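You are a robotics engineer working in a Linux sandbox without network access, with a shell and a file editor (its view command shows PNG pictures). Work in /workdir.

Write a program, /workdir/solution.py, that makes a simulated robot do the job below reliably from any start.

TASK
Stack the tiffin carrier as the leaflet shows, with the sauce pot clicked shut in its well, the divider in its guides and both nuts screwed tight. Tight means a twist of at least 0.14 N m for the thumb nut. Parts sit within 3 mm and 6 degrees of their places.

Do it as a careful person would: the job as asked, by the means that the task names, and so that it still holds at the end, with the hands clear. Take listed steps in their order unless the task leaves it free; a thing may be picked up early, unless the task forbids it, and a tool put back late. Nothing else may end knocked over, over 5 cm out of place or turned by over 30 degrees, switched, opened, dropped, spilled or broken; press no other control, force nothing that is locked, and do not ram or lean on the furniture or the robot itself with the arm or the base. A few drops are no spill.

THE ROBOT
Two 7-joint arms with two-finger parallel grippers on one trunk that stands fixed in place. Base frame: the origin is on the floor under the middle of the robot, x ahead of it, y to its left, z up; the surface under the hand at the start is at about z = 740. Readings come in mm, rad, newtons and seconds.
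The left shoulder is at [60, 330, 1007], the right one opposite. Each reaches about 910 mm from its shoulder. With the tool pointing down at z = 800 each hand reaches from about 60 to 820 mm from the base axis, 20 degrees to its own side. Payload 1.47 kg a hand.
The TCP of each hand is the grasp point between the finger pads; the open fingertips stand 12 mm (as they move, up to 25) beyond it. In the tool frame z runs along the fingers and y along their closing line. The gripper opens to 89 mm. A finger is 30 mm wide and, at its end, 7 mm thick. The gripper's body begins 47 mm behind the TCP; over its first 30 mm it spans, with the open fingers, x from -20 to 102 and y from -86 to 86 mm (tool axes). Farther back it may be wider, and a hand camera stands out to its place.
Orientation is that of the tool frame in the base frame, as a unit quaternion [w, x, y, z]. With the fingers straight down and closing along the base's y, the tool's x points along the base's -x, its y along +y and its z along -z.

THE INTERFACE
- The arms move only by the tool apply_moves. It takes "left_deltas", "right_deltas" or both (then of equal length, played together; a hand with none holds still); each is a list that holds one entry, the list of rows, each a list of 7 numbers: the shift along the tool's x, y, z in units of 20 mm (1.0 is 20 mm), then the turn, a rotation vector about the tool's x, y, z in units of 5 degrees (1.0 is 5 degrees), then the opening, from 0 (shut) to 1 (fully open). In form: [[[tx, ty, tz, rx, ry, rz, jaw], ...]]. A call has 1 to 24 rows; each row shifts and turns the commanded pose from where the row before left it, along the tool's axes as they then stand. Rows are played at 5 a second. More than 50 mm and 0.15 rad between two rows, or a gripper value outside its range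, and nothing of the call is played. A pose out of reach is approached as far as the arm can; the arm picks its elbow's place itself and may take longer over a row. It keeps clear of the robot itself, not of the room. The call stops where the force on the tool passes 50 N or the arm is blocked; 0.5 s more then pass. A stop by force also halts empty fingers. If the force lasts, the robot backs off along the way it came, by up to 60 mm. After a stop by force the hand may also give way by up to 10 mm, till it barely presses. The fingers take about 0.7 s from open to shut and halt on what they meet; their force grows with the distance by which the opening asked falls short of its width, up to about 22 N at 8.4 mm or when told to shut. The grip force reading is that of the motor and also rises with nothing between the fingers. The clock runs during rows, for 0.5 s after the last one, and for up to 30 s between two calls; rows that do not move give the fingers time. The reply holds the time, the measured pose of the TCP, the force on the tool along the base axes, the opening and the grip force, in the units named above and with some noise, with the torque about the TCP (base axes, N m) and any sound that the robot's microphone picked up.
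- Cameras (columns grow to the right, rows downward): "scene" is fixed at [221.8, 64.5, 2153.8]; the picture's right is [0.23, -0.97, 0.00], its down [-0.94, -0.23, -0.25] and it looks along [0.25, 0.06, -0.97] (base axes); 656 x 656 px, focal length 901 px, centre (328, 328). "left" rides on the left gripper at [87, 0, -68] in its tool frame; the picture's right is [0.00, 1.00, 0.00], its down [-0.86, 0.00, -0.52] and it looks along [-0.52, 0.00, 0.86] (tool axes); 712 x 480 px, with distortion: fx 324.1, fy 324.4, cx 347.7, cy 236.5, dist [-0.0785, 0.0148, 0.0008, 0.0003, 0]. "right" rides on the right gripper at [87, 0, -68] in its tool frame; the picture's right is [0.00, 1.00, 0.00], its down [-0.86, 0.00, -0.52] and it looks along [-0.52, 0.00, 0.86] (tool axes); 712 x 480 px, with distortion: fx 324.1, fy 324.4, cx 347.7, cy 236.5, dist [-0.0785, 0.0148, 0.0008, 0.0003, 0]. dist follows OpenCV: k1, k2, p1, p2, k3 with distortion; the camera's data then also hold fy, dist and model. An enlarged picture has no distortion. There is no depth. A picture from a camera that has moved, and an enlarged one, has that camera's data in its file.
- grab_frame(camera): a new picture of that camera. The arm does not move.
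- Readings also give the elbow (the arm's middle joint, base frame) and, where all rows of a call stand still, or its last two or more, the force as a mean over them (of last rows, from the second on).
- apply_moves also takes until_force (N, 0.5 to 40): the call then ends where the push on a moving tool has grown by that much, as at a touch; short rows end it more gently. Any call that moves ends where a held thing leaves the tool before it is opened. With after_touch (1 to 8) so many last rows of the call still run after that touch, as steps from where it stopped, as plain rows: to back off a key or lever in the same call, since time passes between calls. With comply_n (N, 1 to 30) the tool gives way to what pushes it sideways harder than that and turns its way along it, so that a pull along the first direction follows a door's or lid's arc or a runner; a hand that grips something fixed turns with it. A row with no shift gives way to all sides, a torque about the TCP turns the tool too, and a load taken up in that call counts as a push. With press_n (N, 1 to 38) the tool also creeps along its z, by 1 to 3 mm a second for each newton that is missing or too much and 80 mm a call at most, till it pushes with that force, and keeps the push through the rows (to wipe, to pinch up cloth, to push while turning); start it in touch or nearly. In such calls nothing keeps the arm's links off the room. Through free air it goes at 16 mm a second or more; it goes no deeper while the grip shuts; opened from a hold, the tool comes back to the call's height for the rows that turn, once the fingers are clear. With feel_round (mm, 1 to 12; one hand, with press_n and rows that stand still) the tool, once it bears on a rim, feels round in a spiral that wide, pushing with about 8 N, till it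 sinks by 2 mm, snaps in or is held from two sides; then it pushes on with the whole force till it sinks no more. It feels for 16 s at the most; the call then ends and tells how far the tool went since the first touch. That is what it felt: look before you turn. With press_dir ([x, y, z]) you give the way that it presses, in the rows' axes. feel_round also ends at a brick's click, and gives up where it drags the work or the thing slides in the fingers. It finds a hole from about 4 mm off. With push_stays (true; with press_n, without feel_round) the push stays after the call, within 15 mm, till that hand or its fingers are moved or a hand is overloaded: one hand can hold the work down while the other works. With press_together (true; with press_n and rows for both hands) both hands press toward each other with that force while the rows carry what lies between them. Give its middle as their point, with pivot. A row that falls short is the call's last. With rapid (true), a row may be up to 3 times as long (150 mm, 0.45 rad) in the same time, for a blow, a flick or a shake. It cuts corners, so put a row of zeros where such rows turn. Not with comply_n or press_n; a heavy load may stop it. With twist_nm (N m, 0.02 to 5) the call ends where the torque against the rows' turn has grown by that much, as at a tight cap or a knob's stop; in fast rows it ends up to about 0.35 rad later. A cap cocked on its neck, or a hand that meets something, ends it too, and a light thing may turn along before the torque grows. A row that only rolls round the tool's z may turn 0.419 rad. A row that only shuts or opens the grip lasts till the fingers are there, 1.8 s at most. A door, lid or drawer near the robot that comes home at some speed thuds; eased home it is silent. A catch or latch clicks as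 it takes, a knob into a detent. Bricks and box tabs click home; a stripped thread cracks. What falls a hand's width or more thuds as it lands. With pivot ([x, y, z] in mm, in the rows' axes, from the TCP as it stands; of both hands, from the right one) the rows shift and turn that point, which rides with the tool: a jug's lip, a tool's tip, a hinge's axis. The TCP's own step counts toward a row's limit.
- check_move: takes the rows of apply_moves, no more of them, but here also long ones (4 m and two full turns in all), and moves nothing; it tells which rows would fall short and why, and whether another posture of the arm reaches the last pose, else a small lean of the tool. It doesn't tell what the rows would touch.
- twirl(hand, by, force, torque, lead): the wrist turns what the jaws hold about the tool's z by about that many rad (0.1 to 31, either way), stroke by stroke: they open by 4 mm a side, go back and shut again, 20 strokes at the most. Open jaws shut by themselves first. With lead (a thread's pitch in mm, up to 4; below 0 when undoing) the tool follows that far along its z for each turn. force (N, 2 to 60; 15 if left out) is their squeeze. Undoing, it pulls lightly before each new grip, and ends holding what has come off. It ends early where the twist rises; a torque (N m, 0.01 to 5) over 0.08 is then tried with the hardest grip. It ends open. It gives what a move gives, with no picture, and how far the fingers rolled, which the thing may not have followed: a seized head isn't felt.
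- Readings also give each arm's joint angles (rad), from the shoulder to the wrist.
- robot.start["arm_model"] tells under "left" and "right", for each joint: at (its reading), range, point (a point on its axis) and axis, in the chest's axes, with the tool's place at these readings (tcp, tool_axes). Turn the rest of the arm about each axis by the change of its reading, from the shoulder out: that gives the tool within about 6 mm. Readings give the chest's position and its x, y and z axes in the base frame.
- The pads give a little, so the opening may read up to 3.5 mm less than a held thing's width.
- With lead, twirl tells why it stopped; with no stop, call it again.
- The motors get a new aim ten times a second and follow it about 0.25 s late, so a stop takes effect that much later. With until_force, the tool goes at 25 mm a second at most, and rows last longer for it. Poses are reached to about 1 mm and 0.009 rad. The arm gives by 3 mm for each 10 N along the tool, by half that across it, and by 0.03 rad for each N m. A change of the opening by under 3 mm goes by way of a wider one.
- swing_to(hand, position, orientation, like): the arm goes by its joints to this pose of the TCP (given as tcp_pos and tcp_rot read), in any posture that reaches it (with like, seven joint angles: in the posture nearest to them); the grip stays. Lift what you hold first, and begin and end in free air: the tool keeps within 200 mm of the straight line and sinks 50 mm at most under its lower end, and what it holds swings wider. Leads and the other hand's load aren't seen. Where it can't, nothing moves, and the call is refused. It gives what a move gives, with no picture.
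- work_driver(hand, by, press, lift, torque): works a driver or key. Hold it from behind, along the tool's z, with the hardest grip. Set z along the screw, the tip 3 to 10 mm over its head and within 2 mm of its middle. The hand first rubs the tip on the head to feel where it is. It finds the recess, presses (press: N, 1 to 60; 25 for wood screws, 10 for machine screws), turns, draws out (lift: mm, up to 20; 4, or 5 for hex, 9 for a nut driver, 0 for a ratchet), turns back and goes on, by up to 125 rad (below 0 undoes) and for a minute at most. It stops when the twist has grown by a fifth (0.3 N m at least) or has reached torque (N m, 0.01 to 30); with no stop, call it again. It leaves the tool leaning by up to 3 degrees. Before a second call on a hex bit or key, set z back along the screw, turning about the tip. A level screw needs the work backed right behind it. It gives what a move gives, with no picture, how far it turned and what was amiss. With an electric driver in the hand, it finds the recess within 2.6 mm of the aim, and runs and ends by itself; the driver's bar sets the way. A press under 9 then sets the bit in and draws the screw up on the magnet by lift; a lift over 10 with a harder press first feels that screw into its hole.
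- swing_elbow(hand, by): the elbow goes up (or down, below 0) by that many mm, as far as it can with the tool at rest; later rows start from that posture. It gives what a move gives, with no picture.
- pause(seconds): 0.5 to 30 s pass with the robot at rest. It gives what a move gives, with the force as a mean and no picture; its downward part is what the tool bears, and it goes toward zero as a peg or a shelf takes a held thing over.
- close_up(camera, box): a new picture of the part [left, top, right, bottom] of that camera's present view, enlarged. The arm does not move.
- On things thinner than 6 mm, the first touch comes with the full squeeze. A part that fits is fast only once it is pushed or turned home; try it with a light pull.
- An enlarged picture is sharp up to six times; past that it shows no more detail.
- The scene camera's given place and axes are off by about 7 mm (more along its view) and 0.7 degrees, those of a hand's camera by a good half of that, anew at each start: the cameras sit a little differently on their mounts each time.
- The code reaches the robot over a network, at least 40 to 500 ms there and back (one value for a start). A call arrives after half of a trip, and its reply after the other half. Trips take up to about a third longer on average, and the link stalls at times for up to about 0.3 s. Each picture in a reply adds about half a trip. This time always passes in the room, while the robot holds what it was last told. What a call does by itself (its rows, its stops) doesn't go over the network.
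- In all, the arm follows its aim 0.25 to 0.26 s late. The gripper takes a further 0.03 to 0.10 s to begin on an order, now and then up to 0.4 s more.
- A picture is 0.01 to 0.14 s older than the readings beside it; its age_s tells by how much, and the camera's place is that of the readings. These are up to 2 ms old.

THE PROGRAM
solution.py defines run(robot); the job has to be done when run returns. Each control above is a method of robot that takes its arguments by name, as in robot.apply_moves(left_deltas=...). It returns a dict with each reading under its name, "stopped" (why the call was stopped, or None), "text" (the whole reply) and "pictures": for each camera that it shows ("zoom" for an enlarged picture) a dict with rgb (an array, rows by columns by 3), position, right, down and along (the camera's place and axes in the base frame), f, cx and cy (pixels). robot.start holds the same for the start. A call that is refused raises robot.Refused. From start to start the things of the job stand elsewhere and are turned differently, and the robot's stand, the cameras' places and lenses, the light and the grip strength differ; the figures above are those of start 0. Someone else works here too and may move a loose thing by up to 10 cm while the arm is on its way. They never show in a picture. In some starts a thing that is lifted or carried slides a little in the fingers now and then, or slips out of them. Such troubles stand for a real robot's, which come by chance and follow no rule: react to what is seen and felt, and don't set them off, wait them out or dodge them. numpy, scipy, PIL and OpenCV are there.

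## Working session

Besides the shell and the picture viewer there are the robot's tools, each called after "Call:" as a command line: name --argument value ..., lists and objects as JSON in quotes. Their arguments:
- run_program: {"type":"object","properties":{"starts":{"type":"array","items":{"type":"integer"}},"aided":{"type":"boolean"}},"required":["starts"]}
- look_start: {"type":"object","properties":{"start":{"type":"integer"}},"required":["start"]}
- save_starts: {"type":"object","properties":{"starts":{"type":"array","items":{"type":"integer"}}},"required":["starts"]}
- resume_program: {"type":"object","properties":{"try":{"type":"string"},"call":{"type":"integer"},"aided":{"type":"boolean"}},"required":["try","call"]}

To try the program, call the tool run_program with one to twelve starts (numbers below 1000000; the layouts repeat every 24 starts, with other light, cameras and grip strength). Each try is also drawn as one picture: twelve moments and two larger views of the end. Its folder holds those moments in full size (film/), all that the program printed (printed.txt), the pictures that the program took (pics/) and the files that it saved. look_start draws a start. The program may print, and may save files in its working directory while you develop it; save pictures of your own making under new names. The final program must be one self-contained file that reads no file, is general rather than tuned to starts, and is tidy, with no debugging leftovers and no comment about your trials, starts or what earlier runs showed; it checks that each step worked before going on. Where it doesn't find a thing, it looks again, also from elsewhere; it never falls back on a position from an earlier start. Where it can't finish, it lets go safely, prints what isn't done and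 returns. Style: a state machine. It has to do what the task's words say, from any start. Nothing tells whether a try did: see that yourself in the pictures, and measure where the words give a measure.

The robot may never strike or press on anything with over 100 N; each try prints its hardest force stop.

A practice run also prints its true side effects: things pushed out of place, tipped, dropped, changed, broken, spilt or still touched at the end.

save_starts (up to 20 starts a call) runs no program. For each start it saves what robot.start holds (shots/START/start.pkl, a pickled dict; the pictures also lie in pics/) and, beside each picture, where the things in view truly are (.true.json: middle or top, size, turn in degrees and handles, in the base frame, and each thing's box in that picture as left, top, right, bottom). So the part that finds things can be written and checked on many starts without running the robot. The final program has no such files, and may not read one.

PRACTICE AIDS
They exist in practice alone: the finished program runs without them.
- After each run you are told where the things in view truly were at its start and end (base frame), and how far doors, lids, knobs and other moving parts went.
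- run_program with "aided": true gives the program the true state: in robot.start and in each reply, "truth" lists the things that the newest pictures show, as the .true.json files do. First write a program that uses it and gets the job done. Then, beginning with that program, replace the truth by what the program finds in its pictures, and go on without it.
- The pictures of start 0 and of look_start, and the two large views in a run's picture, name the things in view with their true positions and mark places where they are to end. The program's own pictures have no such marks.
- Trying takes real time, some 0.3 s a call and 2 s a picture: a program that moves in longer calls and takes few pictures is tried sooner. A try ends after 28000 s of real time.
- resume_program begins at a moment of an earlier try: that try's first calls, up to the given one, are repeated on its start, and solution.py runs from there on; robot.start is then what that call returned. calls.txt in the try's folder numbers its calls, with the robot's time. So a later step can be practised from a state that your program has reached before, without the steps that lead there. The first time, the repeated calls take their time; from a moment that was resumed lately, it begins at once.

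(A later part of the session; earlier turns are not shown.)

Call:
run_program --starts '[49,50]'

```text
start 49: the program ran to its end; ended at 15 s after 6 calls; force stops 1, the hardest at 50 N; side effects: none; picture: runs/022_start49/film.png
truly, at the start (base frame, mm): tiffin frame middle [641.0, 176.0, 832.0], turned -97.0 degrees; green tiffin tin middle [422.0, 373.0, 762.0], turned 34.0 degrees; yellow tiffin tin middle [736.0, 388.0, 762.0], turned -107.0 degrees; pink tiffin tin middle [495.0, -118.0, 762.0], turned 130.0 degrees; divider middle [766.0, 188.0, 761.0], turned -86.0 degrees; sauce pot middle [404.0, 157.0, 752.0], turned 170.0 degrees; tiffin lid middle [751.0, 0.0, 752.0], turned -95.0 degrees; tiffin handle middle [790.0, -142.0, 761.0], turned -1.0 degrees; sauce pot stopper middle [423.0, 46.0, 747.0], turned -160.0 degrees; thumb nut middle [617.0, 11.0, 748.0], turned 87.0 degrees; thumb nut middle [531.0, 155.0, 748.0], turned -166.0 degrees; pink hood middle [560.0, -255.0, 763.0], turned -90.0 degrees; teal hood middle [645.0, -255.0, 763.0], turned -90.0 degrees; pink collar middle [560.0, -340.0, 749.0], turned -90.0 degrees; yellow hood middle [730.0, -255.0, 763.0], turned -90.0 degrees; teal collar middle [645.0, -340.0, 749.0], turned -90.0 degrees
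truly, at the end (base frame, mm): tiffin frame middle [641.0, 176.0, 832.0], turned -97.0 degrees; green tiffin tin middle [422.0, 373.0, 762.0], turned 34.0 degrees; yellow tiffin tin middle [736.0, 388.0, 762.0], turned -107.0 degrees; pink tiffin tin middle [495.0, -118.0, 762.0], turned 130.0 degrees; divider middle [766.0, 188.0, 761.0], turned -86.0 degrees; sauce pot middle [404.0, 157.0, 752.0], turned 170.0 degrees; tiffin lid middle [751.0, 0.0, 752.0], turned -95.0 degrees; tiffin handle middle [790.0, -142.0, 761.0], turned -1.0 degrees; sauce pot stopper middle [423.0, 46.0, 747.0], turned -160.0 degrees; thumb nut middle [617.0, 11.0, 748.0], turned 87.0 degrees; thumb nut middle [531.0, 155.0, 748.0], turned -166.0 degrees; pink baby bottle middle [560.0, -425.0, 796.0], turned -90.0 degrees; pink collar middle [560.0, -340.0, 749.0], turned -90.0 degrees
!! the left arm was stopped: stopped (left hand): the force on the tool passed its limit at 50 N (the readings are from after the stop); the commanded pose is now the measured one

start 50: the program ran to its end; ended at 19 s after 8 calls; force stops 0; side effects: none; picture: runs/022_start50/film.png
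truly, at the start (base frame, mm): tiffin frame middle [613.0, 161.0, 832.0], turned -72.0 degrees; green tiffin tin middle [528.0, 369.0, 762.0], turned -70.0 degrees; yellow tiffin tin middle [756.0, 397.0, 762.0], turned -177.0 degrees; pink tiffin tin middle [377.0, -21.0, 762.0], turned -74.0 degrees; divider middle [761.0, 140.0, 761.0], turned -66.0 degrees; sauce pot middle [745.0, 232.0, 752.0], turned -141.0 degrees; tiffin lid middle [622.0, -44.0, 752.0], turned -99.0 degrees; tiffin handle middle [836.0, -162.0, 761.0], turned -179.0 degrees; sauce pot stopper middle [426.0, 127.0, 747.0], turned 91.0 degrees; thumb nut middle [830.0, 21.0, 748.0], turned 138.0 degrees; thumb nut middle [444.0, 217.0, 748.0], turned -17.0 degrees; pink hood middle [560.0, -255.0, 763.0], turned -90.0 degrees; teal hood middle [645.0, -255.0, 763.0], turned -90.0 degrees; pink collar middle [560.0, -340.0, 749.0], turned -90.0 degrees; yellow hood middle [730.0, -255.0, 763.0], turned -90.0 degrees
truly, at the end (base frame, mm): tiffin frame middle [613.0, 161.0, 832.0], turned -72.0 degrees; green tiffin tin middle [528.0, 369.0, 762.0], turned -70.0 degrees; yellow tiffin tin middle [756.0, 397.0, 762.0], turned -177.0 degrees; pink tiffin tin middle [377.0, -21.0, 762.0], turned -74.0 degrees; divider middle [761.0, 140.0, 761.0], turned -66.0 degrees; sauce pot middle [745.0, 232.0, 752.0], turned -141.0 degrees; tiffin lid middle [622.0, -44.0, 752.0], turned -99.0 degrees; tiffin handle middle [836.0, -162.0, 761.0], turned -179.0 degrees; sauce pot stopper middle [426.0, 127.0, 747.0], turned 91.0 degrees; thumb nut middle [830.0, 21.0, 748.0], turned 138.0 degrees; thumb nut middle [444.0, 217.0, 748.0], turned -17.0 degrees; divider holder middle [761.0, 140.0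, 748.0], turned -66.0 degrees; pink baby bottle middle [560.0, -425.0, 796.0], turned -90.0 degrees; pink collar middle [560.0, -340.0, 749.0], turned -90.0 degrees
```

```bash
cd /workdir && for s in 49 50; do grep -E "swing|Q0" runs/022_start$s/out.txt | sed -E 's/M\[[^]]*\]//; s/stops so far.*POSTURE/STOP/' | cut -c1-220; done; grep -n -A4 "def park" src_v4/e_arm.py
```

```text
  #2 3s swing r [269.7, -480.5, 1060.0] w88.6 F[-0.6, -0.5, -0.6]    POSTURE like [-0.62 -0.77  0.    2.41  0.    1.5  -1.72] got [-0.6  -0.76 -0.02  2.41 -0.01  1.5  -1.71]
Q0 [-1.4  -0.5   1.08  2.17  0.46  1.26  2.62]
  #4 7s swing l [538.0, 292.8, 1051.1] w88.7 F[-0.1, 0.0, 0.0]    POSTURE like [-1.39  0.    1.47  1.8   0.    1.34  0.91] got [-1.27  0.    1.35  1.8   0.    1.34  0.91]
  #5 12s swing l [537.8, 293.0, 1050.8] w88.7 F[0.1, 0.2, -0.2]    POSTURE like [ 2.57  0.   -2.5   1.8   0.    1.34  0.91] got [-1.27  0.    1.35  1.8   0.    1.34  0.91]
  #6 15s swing l [389.5, 457.9, 1029.0] w89.0 F[0.4, -2.1, 0.7]   STOP like [ 2.57  0.8  -2.75  2.37  0.28  1.53 -0.8 ] got [ 0.38 -0.07 -0.34  2.03 -0.57  1.75  0.36]
  #1 2s swing r [269.8, -479.9, 1059.8] w89.0 F[-0.2, 0.1, -0.3]    POSTURE like [-0.62 -0.77  0.    2.41  0.    1.5  -1.72] got [-0.6  -0.77 -0.02  2.41 -0.01  1.49 -1.71]
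Q0 [-0.97 -0.58  0.81  2.27  0.42  1.31  2.78]
  #3 6s swing l [538.4, 292.8, 1051.5] w88.9 F[-0.1, 0.5, -0.8]    POSTURE like [-0.96  0.    1.04  1.8   0.    1.34  0.99] got [-0.89  0.    0.96  1.8   0.    1.34  0.99]
  #4 10s swing l [538.2, 292.9, 1051.4] w88.9 F[-0.9, 0.6, 0.8]    POSTURE like [ 2.57  0.   -2.5   1.8   0.    1.34  0.99] got [-0.89  0.    0.96  1.8   0.    1.34  0.99]
  #5 16s swing l [329.6, 320.0, 1060.2] w88.9 F[0.4, 0.0, -0.1]    POSTURE like [ 2.57  0.8  -2.75  2.37  0.28  1.53 -0.8 ] got [ 2.48  0.84 -2.69  2.37  0.33  1.56 -0.86]
  #6 18s swing l [582.0, 328.0, 1036.2] w88.9 F[0.0, -0.7, 0.2]    POSTURE like [ 1.91  0.5  -2.03  2.22  0.76  0.7  -0.53] got [ 1.89  0.52 -2.02  2.22  0.79  0.72 -0.55]
372:    def park(self):
373-        outward = self.linkage.outward
374-        place = [330, 260, 1060] if outward > 0 else [270, -480, 1060]
375-        self.travel(pose(place, tool_down(self.bearing(np.array(place)) - outward * 100 * DEG)))
376-
```

```bash
cd /workdir; ls; wc -l src/*.py; cat build.py
```

```text
build.py
dev
pics
runs
shots
solution.py
src
src_v1
src_v2
src_v3
src_v4
src_v5
start0
summ.py
  116 src/a_base.py
  262 src/b_parts.py
  462 src/c_vision.py
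  120 src/d_room.py
  426 src/e_arm.py
  163 src/f_plan.py
  522 src/g_job.py
 2071 total
"""build.py final | build.py [resume=PATH] [stop=EXPR] [exp=FILE] [pics=0] [save=0]"""
import sys,glob
src=''.join(open(f).read() for f in sorted(glob.glob('/workdir/src/*.py')))
o=dict(a.split('=',1) for a in sys.argv[1:] if '=' in a)
if 'final' not in sys.argv:
    src+='\n'+open('/workdir/dev/ov.py').read()+f"\nRESUME={o.get('resume')!r}\nPICTURES={o.get('pics',1)}\nSAVE={o.get('save',1)}\nSTOP={'lambda job: '+o['stop'] if 'stop' in o else None}\nEXPERIMENT=None\n"
    src+=open('/workdir/dev/harness.py').read()
    if 'exp' in o: src+='\n'+open(o['exp']).read()
compile(src,'solution.py','exec'); open('/workdir/solution.py','w').write(src)
```

```bash
cd /workdir; cat src/a_base.py src/e_arm.py
```

```text
"""Stack the tiffin carrier in the leaflet's order and screw its two nuts tight.

Lengths are in mm and angles in rad. A pose is a 4 x 4 matrix. A part's own frame has its origin
in the middle of its underside, z up, and x along its ears or its length.
"""
import contextlib
import itertools
from dataclasses import dataclass
from enum import Enum, auto

import cv2
import numpy as np
from scipy import ndimage
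from scipy.spatial.transform import Rotation

TABLE_Z = 740.0
WORK_X = (240.0, 1000.0)
WORK_Y = (-380.0, 620.0)
X_AXIS, Y_AXIS, Z_AXIS = np.eye(3)
DEG = np.pi / 180


class Trouble(Exception):
    """A step did not go as it should; the message says what was seen or felt.

    `remedy` is the state to go on with, where the usual recovery would not help.
    """

    def __init__(self, message, remedy=None):
        super().__init__(message)
        self.remedy = remedy


class NoWay(Trouble):
    """An arm has found no way to a pose."""


# ------------------------------------------------------------------------------------ geometry

def unit(v):
    return v / np.maximum(np.linalg.norm(v, axis=-1, keepdims=True), 1e-12)


def wrap(angle, period=2 * np.pi):
    return (angle + period / 2) % period - period / 2


def turn(rotvec):
    return cv2.Rodrigues(np.asarray(rotvec, float))[0]


def rotvec_of(rotation):
    return Rotation.from_matrix(rotation[:3, :3]).as_rotvec()


def pose(position=(0, 0, 0), rotation=None):
    matrix = np.eye(4)
    matrix[:3, 3] = position
    if rotation is not None:
        matrix[:3, :3] = rotation
    return matrix


def level_pose(position, yaw=0.0):
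    return pose(position, turn(Z_AXIS * yaw))


def inverse(matrix):
    return pose(-matrix[:3, :3].T @ matrix[:3, 3], matrix[:3, :3].T)


def moved(matrix, points):
    return np.asarray(points) @ matrix[:3, :3].T + matrix[:3, 3]


def shifted(matrix, shift):
    return pose(matrix[:3, 3] + shift, matrix[:3, :3])


def raised(matrix, height):
    return shifted(matrix, Z_AXIS * height)


def yaw_of(matrix):
    return np.arctan2(matrix[1, 0], matrix[0, 0])


def tilt_of(matrix):
    return np.arccos(np.clip(matrix[2, 2], -1, 1))


def between(start, end, share):
    rotation = start[:3, :3] @ turn(share * rotvec_of(inverse(start) @ end))
    return pose(start[:3, 3] + share * (end[:3, 3] - start[:3, 3]), rotation)


def alike(one, other, distance, angle):
    step = inverse(one) @ other
    return np.linalg.norm(step[:3, 3]) < distance and np.linalg.norm(rotvec_of(step)) < angle


def ring(radius, z, count=24, first=0.0, last=2 * np.pi):
    angles = first + (np.arange(count) + 0.5) / count * (last - first)
    return np.stack([radius * np.cos(angles), radius * np.sin(angles), np.full(count, float(z))], 1)


def tool_down(heading, lean=0.0, towards=0.0):
    """Fingers down, camera side at `heading`, the tips leaning out by `lean` at azimuth `towards`."""
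    axis = np.array([np.sin(towards), -np.cos(towards), 0.0])
    return turn(axis * lean) @ turn(Z_AXIS * heading) @ np.diag([1.0, -1.0, -1.0])


def tip_reach(opening):
    """How far the fingertips stand beyond the TCP; they swing on 55 mm links."""
    return np.sqrt(55.0 ** 2 - (opening / 2 - 8.6) ** 2) - 29.7


# ---------------------------------------------------------------------------------------- arms

FULL_OPENING = 89.0
RELEASE = 8.0
CRUISE_Z = 1025.0
LONGEST_REACH = 641.0
SWING_GAPS = np.array([25.0, 15.0])
FROM_ABOVE, ASLANT = (31, 20, 42, 10, 53, 0, 64), (-10, 72, 0, 64)
PARKED = {'left': ((330, 320, 1060), -0.5), 'right': ((270, -480, 1060), 1.1)}
JOINT_AXES = np.array([Z_AXIS, Y_AXIS] * 3 + [Z_AXIS])
FLANGE_TO_TOOL = np.diag([-1.0, -1.0, 1.0])


def euler_zyz(rotation):
    return np.array([np.arctan2(rotation[1, 2], rotation[0, 2]), np.arccos(np.clip(rotation[2, 2], -1, 1)),
                     np.arctan2(rotation[2, 1], -rotation[2, 0])])


class Linkage:
    """The kinematics of one arm, from the robot's own model of it."""

    def __init__(self, model, chest):
        place, points, axes = np.eye(4), [], []
        for point, axis, angle in zip(np.array(model['point']), unit(np.array(model['axis'])), model['at']):
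            points.append(moved(place, point))
            axes.append(place[:3, :3] @ axis)
            place = place @ pose(point - turn(-angle * axis) @ point, turn(-angle * axis))
        self.shoulder = np.array(chest) + points[1]
        self.upper, self.fore = points[3] - points[1], points[5] - points[3]
        self.hand = moved(place, model['tcp']) - points[5]
        self.signs = np.sign((np.array(axes) * JOINT_AXES).sum(1))
        self.low, self.high = np.array(model['range']).T
        self.outward = np.sign(self.shoulder[1])

    def forward(self, joints):
        """The tool's pose, and the middles of the elbow's and the wrist's housings."""
        turns = list(itertools.accumulate(map(turn, JOINT_AXES * (self.signs * joints)[:, None]), np.matmul))
        elbow = self.shoulder + turns[2] @ self.upper
        wrist = elbow + turns[3] @ self.fore
        housings = [elbow + 100 * self.outward * turns[3][:, 1], wrist + 50 * self.outward * turns[4][:, 1]]
        return pose(wrist + turns[5] @ self.hand, turns[6] @ FLANGE_TO_TOOL), np.array(housings)

    def nudged(self, joints, position):
        """A posture near this one that brings the tool toward a position."""
        for _ in range(6):
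            here, *beside = (self.forward(joints + step)[0][:3, 3] for step in 1e-4 * np.eye(8, 7, -1))
            step = np.linalg.pinv((beside - here).T / 1e-4) @ (position - here)
            joints = np.clip(joints + np.clip(step, -0.2, 0.2), self.low + 0.2, self.high - 0.2)
        return joints

    def stretch(self, tool):
        """About how far the wrist is from the shoulder at this pose."""
        along = tool[:3, 2]
        way = tool[:3, 3] - self.hand[2] * along - self.shoulder
        level = unit(way * [1, 1, 0])
        return np.linalg.norm(way + self.hand[0] * unit(level - (level @ along) * along))

    def solve(self, tool, swivel):
        """The posture that reaches a pose with the elbow swung in from the top by `swivel`, or None."""
        if self.stretch(tool) > LONGEST_REACH + 4:
            return None
        along, upper, fore = tool[:3, 2], np.linalg.norm(self.upper), np.linalg.norm(self.fore)
        way = tool[:3, 3] - self.hand[2] * along - self.shoulder
        forearm = unit(way * [1, 1, 0])
        for _ in range(10):
            wrist = way + self.hand[0] * unit(forearm - (forearm @ along) * along)
            length, ray = min(np.linalg.norm(wrist), upper + fore - 1), unit(wrist)
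            up = unit(Z_AXIS - ray[2] * ray)
            bend = np.cos(swivel) * up - np.sin(swivel) * self.outward * np.cross(up, ray)
            share = (upper ** 2 - fore ** 2 + length ** 2) / (2 * length)
            elbow = share * ray + np.sqrt(max(upper ** 2 - share ** 2, 0)) * bend
            hinge = np.cross(bend, ray)
            forearm = turn(-hinge * np.arctan2(self.fore[0], self.fore[2])) @ unit(wrist - elbow)
        spine = turn(-hinge * np.arctan2(self.upper[0], self.upper[2])) @ unit(elbow)
        upper_arm = np.column_stack([np.cross(hinge, spine), hinge, spine])
        bent = np.arctan2(forearm @ upper_arm[:, 0], forearm @ spine) % (2 * np.pi)
        at_wrist = euler_zyz((upper_arm @ turn(Y_AXIS * bent)).T @ tool[:3, :3] @ FLANGE_TO_TOOL)
        if np.linalg.norm(wrist) > LONGEST_REACH or at_wrist[1] < 0.35 or abs(at_wrist[0]) > 1.8:
            return None
        at_shoulder = euler_zyz(upper_arm)
        # Of the shoulder's two mirror postures always the same is taken, so that swings stay small.
        if np.cos(at_shoulder[0] - np.arctan2(way[1], way[0]) + (self.outward > 0) * np.pi / 2) < 0:
            at_shoulder = wrap(at_shoulder * [1, -1, 1] + [np.pi, 0, np.pi])
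        joints = self.signs * np.r_[at_shoulder, bent, at_wrist]
        return joints if (joints > self.low + 0.2).all() and (joints < self.high - 0.2).all() else None


class Camera:
    """A hand's camera: where it sits, how it renders colour, and its pictures."""

    def __init__(self, robot, arm):
        self.robot, self.name, self.arm = robot, arm.side, arm
        self.shot = robot.start['pictures'][arm.side]
        given = pose(self.shot['position'], np.column_stack([self.shot[k] for k in ('right', 'down', 'along')]))
        self.mount = inverse(arm.tool) @ given
        self.neutral, self.calibrated = (0.0, 0.0), False
        self.neutral = neutral_tint(self.view(self.shot))

    def view(self, shot):
        tool = self.arm.tool
        return View(shot, tool @ self.mount, self.neutral, tool, self.arm.width)

    def aimed(self, target, distance, heading, lean):
        """The tool's pose at which this camera looks at a point from that far."""
        rotation = tool_down(heading, lean, heading)
        return pose(target - rotation @ (self.mount[:3, 3] + distance * self.mount[:3, 2]), rotation)

    def wide(self):
        self.arm.rest()
        return self.view(self.robot.grab_frame(camera=self.name)['pictures'][self.name])

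    def close(self, points, margin):
        """An enlarged picture of these points with `margin` mm round them."""
        self.arm.rest()
        whole = self.view(self.shot)
        pixels = whole.project(points)
        spare = margin * whole.focal[0] / np.maximum(whole.depth(points), 30)[:, None]
        low, high = np.maximum((pixels - spare).min(0), 0), np.minimum((pixels + spare).max(0), whole.size)
        size = whole.size * np.clip(((high - low) / whole.size).max(), 1 / 6, 1)
        corner = np.clip((low + high - size) / 2, 0, whole.size - size)
        box = [int(round(value)) for value in (*corner, *(corner + size))]
        return self.view(self.robot.close_up(camera=self.name, box=box)['pictures']['zoom'])

    def of(self, edges, place, margin=8.0):
        """An enlarged picture of a model's edges."""
        return self.close(edge_points(edges, place, (self.arm.tool @ self.mount)[:3, 3]), margin)


@dataclass
class Readings:
    """The robot's newest readings, shared by both arms, and the number of snaps heard so far."""
    values: dict
    snaps: int = 0


@dataclass
class Load:
    """A part in the fingers: its pose in the tool's frame, that pose as the camera reads it, its width."""
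    kind: Kind
    hold: np.ndarray
    seen: np.ndarray
    width: float


class Arm:
    """One arm with its gripper and camera."""

    def __init__(self, robot, side, readings, room):
        self.robot, self.side, self.readings, self.room = robot, side, readings, room
        self.linkage = Linkage(robot.start['arm_model'][side], robot.start['chest position'])
        self.swivels = (30 * DEG, 50 * DEG, 70 * DEG) if side == 'left' else (0.0, -20 * DEG)
        self.opening = FULL_OPENING
        self.load = None
        self.at_rest = True
        self.aim = self.tool
        self.camera = Camera(robot, self)

    def reading(self, name):
        return np.array(self.readings.values[f'{self.side}_{name}'], float)

    @property
    def tool(self):
        return pose(self.reading('tcp_pos'), Rotation.from_quat(np.roll(self.reading('tcp_rot'), -1)).as_matrix())

    @property
    def width(self):
        return float(self.reading('width'))

    @property
    def holds_load(self):
        return self.load is not None and self.width > 0.6 * self.load.width

    @property
    def balls(self):
        hand = hand_balls(max(self.width, self.opening))
        return hand if self.load is None else np.vstack([hand, load_balls(self.load.kind, self.load.hold)])

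    def call(self, control, **arguments):
        """Use one of the robot's controls, keep its readings, and return why it stopped, if it did."""
        try:
            reply = getattr(self.robot, control)(**arguments)
        except self.robot.Refused as refusal:
            raise NoWay(f'the {self.side} arm refused a move: {refusal}') from None
        self.readings.values, self.at_rest = reply, control == 'pause'
        self.readings.snaps += any(line.startswith('heard') and ('snap' in line or 'click' in line)
                                   for line in reply['text'].splitlines())
        if not self.at_rest:
            self.aim = self.tool
        return reply['stopped']

    def rest(self):
        if not self.at_rest:
            self.call('pause', seconds=0.5)

    def twist(self):
        """The torque that holds the resting tool back from turning clockwise, as a mean of four readings."""
        torques = []
        for _ in range(4):
            self.call('pause', seconds=0.5)
            torques.append(self.reading('ft_torque')[2])
        return float(np.mean(torques))

    def play(self, path, **options):
        """Move through these poses, one row each; return why the move stopped, if it did.

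        Rows start from the commanded pose, which the measured one scatters round; `aim` keeps track of it.
        """
        rows = []
        for before, after in zip([self.aim, *path], path):
            step = inverse(before) @ after
            row = [*(step[:3, 3] / 20), *(rotvec_of(step) / (5 * DEG)), self.opening / FULL_OPENING]
            rows.append([round(float(value), 6) for value in row])
        for first in range(0, len(rows), 24):
            stop = self.call('apply_moves', **{f'{self.side}_deltas': [rows[first:first + 24]]}, **options)
            if stop:
                return stop
        if 'comply_n' not in options and 'press_n' not in options:
            self.keep_aim(path[-1])
        return None

    def keep_aim(self, commanded):
        miss = np.linalg.norm(commanded[:3, 3] - self.tool[:3, 3])
        if miss < 8:
            self.aim = between(commanded, self.tool, 0.15 / max(miss, 1))

    def line(self, goal, step, start=None):
        start = self.aim if start is None else start
        count = max(np.linalg.norm(goal[:3, 3] - start[:3, 3]) / step,
                    np.linalg.norm(rotvec_of(inverse(start) @ goal)) / min(0.12, 0.01 * step), 1)
        count = int(np.ceil(count))
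        return [between(start, goal, (k + 1) / count) for k in range(count)]

    def glide(self, *goals, step=25.0):
        """Move along straight lines through free air."""
        path = []
        for goal in goals:
            path += self.line(goal, step, path[-1] if path else None)
        stop = self.play(path)
        if stop:
            raise Trouble(f'the {self.side} hand was stopped: {stop}')

    def grip(self, opening):
        self.opening = float(np.clip(opening, 0, FULL_OPENING))
        self.play([self.aim] * 2)

    def wall_gap(self, joints):
        return self.room.wall_y - 45 - self.linkage.forward(joints)[1][:, 1].max()

    def posture(self, tool):
        """Joint angles for a pose that keep the arm off the wall, or None."""
        for swivel in self.swivels:
            joints = self.linkage.solve(tool, swivel)
            if joints is not None and self.wall_gap(joints) > 22:
                return joints
        return None

    def column(self, tool):
        """Poses from this one up to cruising height, drawn in as far as the arm's reach demands."""
        poses = [tool]
        limit = max(self.linkage.stretch(tool), LONGEST_REACH - 12)
        while poses[-1][2, 3] < CRUISE_Z - 1:
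            higher = raised(poses[-1], min(25.0, CRUISE_Z - poses[-1][2, 3]))
            while self.linkage.stretch(higher) > limit + 2:
                higher = shifted(higher, 2 * unit((self.linkage.shoulder - higher[:3, 3]) * [1, 1, 0]))
            poses.append(higher)
        return poses

    def rise(self):
        poses = self.column(self.tool)[1:]
        if poses:
            self.glide(*poses, step=30)

    def _gaps(self, *postures):
        """The least gaps round the hand, and between the arm and the wall, in these postures."""
        tools = [self.linkage.forward(joints)[0] for joints in postures]
        return np.array([self.room.clearance(tools, self.balls), min(map(self.wall_gap, postures))])

    def _swing_is_safe(self, start, end):
        postures = np.linspace(start, end, 25)
        places = np.array([self.linkage.forward(joints)[0][:3, 3] for joints in postures])
        strays = np.linalg.norm(places - np.linspace(places[0], places[-1], len(places)), axis=1)
        return (strays.max() < 120 and places[:, 2].min() > min(places[0, 2], places[-1, 2]) - 35
                and (self._gaps(*postures) > np.minimum(SWING_GAPS, self._gaps(start, end) - 3)).all())

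    def _route(self, start, end, depth=0):
        """Postures to swing through from one to another, each swing checked against the room."""
        if self._swing_is_safe(start, end):
            return [end]
        mirrored = start[1] * end[1] < 0 and abs(start[0] - end[0]) > 1.5
        # The shoulder changes between its mirror postures while the upper arm stands upright.
        for inward in (0.0, 0.25, 0.5) if mirrored and depth == 0 else ():
            total = end[0] + end[2] - inward * self.linkage.outward * self.linkage.signs[0]
            roll = (start[6] + end[6]) / 2
            vias = [np.array([first, 0, total - first, 1.8, 0, np.pi - 1.8, roll]) for first in (start[0], end[0])]
            if (self._gaps(*vias) > SWING_GAPS).all() and all(map(self._swing_is_safe, [start, *vias], [*vias, end])):
                return [*vias, end]
        halfway = self.linkage.forward((start + end) / 2)[0]
        first, last = (self.linkage.forward(joints)[0][:3, 3] for joints in (start, end))
        middle = (first + last) / 2
        middle[2] = max(middle[2], CRUISE_Z)
        roomy = np.array([480, 0.5 * self.linkage.shoulder[1], 1060])
        vias = [self.posture(pose(middle + share * (roomy - middle), halfway[:3, :3])) for share in (0.0, 0.5, 1.0)]
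        for via in [self.linkage.nudged((start + end) / 2, middle), *vias] if depth < 3 else ():
            if via is None or (self._gaps(via) <= SWING_GAPS).any():
                continue
            before = self._route(start, via, depth + 1)
            after = None if before is None else self._route(via, end, depth + 1)
            if after is not None:
                return before + after
        return None

    def swing(self, goal):
        """Go to a pose through free air by the joints."""
        end = self.posture(goal)
        route = None if end is None else self._route(self.reading('joint angles'), end)
        if route is None:
            raise NoWay(f'the {self.side} arm has no clear way to {np.round(goal[:3, 3])}')
        for joints in route:
            tool = goal if joints is end else self.linkage.forward(joints)[0]
            stop = self.call('swing_to', hand=self.side, position=tool[:3, 3].tolist(), like=joints.tolist(),
                             orientation=np.roll(Rotation.from_matrix(tool[:3, :3]).as_quat(), 1).tolist())
            if stop:
                raise Trouble(f'the {self.side} arm was stopped: {stop}')
        self.keep_aim(goal)

    def travel(self, goal):
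        """Rise, swing over and come down to a pose."""
        self.rise()
        column = self.column(goal)
        self.swing(column[-1])
        if len(column) > 1:
            self.glide(*column[-2::-1], step=30)

    def reach_any(self, tools, move):
        """Move to the first of these poses that there is a way to; returns whether there was one."""
        for tool in tools:
            with contextlib.suppress(NoWay):
                move(tool)
                return True
        return False

    def bearing(self, point):
        way = point - self.linkage.shoulder
        return np.arctan2(way[1], way[0])

    def can_be_at(self, tool, gap=15.0):
        """Whether the arm reaches this pose from above with room to spare round the hand."""
        column = self.column(tool) if self.posture(tool) is not None else None
        return (column is not None and self.posture(column[-1]) is not None
                and self.room.clearance(column, self.balls) > gap)

    def viewpoints(self, target, distance=380, leans=FROM_ABOVE):
        """Poses from which the camera looks at a point, past the load if there is one."""
        shifts = [(0, 0, 0)]
        if self.load is not None:
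            shifts = [(-50, side * 170, 0) for side in (-1, 1) if side * self.load.hold[1, 3] > -20]
        for lean, swerve, shift in itertools.product(leans, (0, 40, -40, 80, -80, 120, -120), shifts):
            tool = self.camera.aimed(target, distance, self.bearing(target) + swerve * DEG, lean * DEG) @ pose(shift)
            if self.can_be_at(tool, 25):
                yield tool

    def looks(self, target, distance=380, leans=FROM_ABOVE):
        """Wide views of a point, from one viewpoint after another."""
        self.rise()
        if self.load is None and self.opening < FULL_OPENING:
            self.grip(FULL_OPENING)
        tools = self.viewpoints(target, distance, leans)
        while self.reach_any(tools, self.travel):
            yield self.past_load(self.camera.wide())

    def calibrate_camera(self, tin):
        """Correct the camera's mount from pictures of a tin taken from all round."""
        views, camera = [], self.camera
        middle = tin[:3, 3] + Z_AXIS * TIN_HEIGHT
        self.rise()
        for number, swerve in enumerate(np.linspace(-140, 140, 8) * DEG):
            leans = (0, 15, 30) if number % 2 else (35, 20, 5)
            distances = (200, 250, 300) if number % 4 < 2 else (320, 260, 200)
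            tools = (camera.aimed(middle, distance, self.bearing(middle) + swerve, lean * DEG)
                     for lean in leans for distance in distances)
            if self.reach_any((tool for tool in tools if self.can_be_at(tool, 30)), self.swing):
                views.append(camera.of(tin_edges, tin, 22))
        if len(views) < 4 or calibrate(views, tin) < 0.8:
            raise Trouble(f'the {self.side} camera could not be calibrated')
        camera.mount, camera.calibrated = inverse(views[0].tool) @ views[0].camera, True

    def park(self):
        place, heading = PARKED[self.side]
        self.travel(pose(place, tool_down(heading)))

    def lower(self, goal, step, force, **options):
        """Move toward a pose till something is touched; returns whether it was."""
        start = self.aim
        stop = self.play(self.line(goal, step), until_force=force, **options)
        if stop and not options:
            way = goal[:3, 3] - start[:3, 3]
            self.keep_aim(between(start, goal, (self.tool[:3, 3] - start[:3, 3]) @ way / (way @ way)))
        self.expect_load()
        return bool(stop)

    def rub(self, radius, force):
        """Circle round the present pose under a light push, so that a caught part finds its way in."""
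        middle = self.aim
        circles = np.vstack([ring(radius / 2, 0, 6), ring(radius, 0, 8), ring(radius, 0, 8), np.zeros((2, 3))])
        self.play([shifted(middle, offset) for offset in circles], press_n=force)
        self.expect_load()

    def roll(self, middle, angle, row, **options):
        """Turn the tool about its z, by `row` a row, till it stands at `angle` to the pose `middle`.

        Returns whether it was stopped.
        """
        rest = angle - yaw_of(inverse(middle) @ self.aim)
        angles = np.linspace(0, rest, int(abs(rest) / row) + 2)[1:]
        return bool(self.play([self.aim @ level_pose((0, 0, 0), part) for part in angles], **options))

    def expect_load(self):
        if self.load is not None and not self.holds_load:
            raise Trouble(f'the {self.load.kind.name} has left the fingers')

    def past_load(self, view):
        """The view with what the hand's load covers counted as hidden."""
        if self.load is not None:
            view.hide(moved(view.tool @ self.load.hold, self.load.kind.outline))
        return view
```

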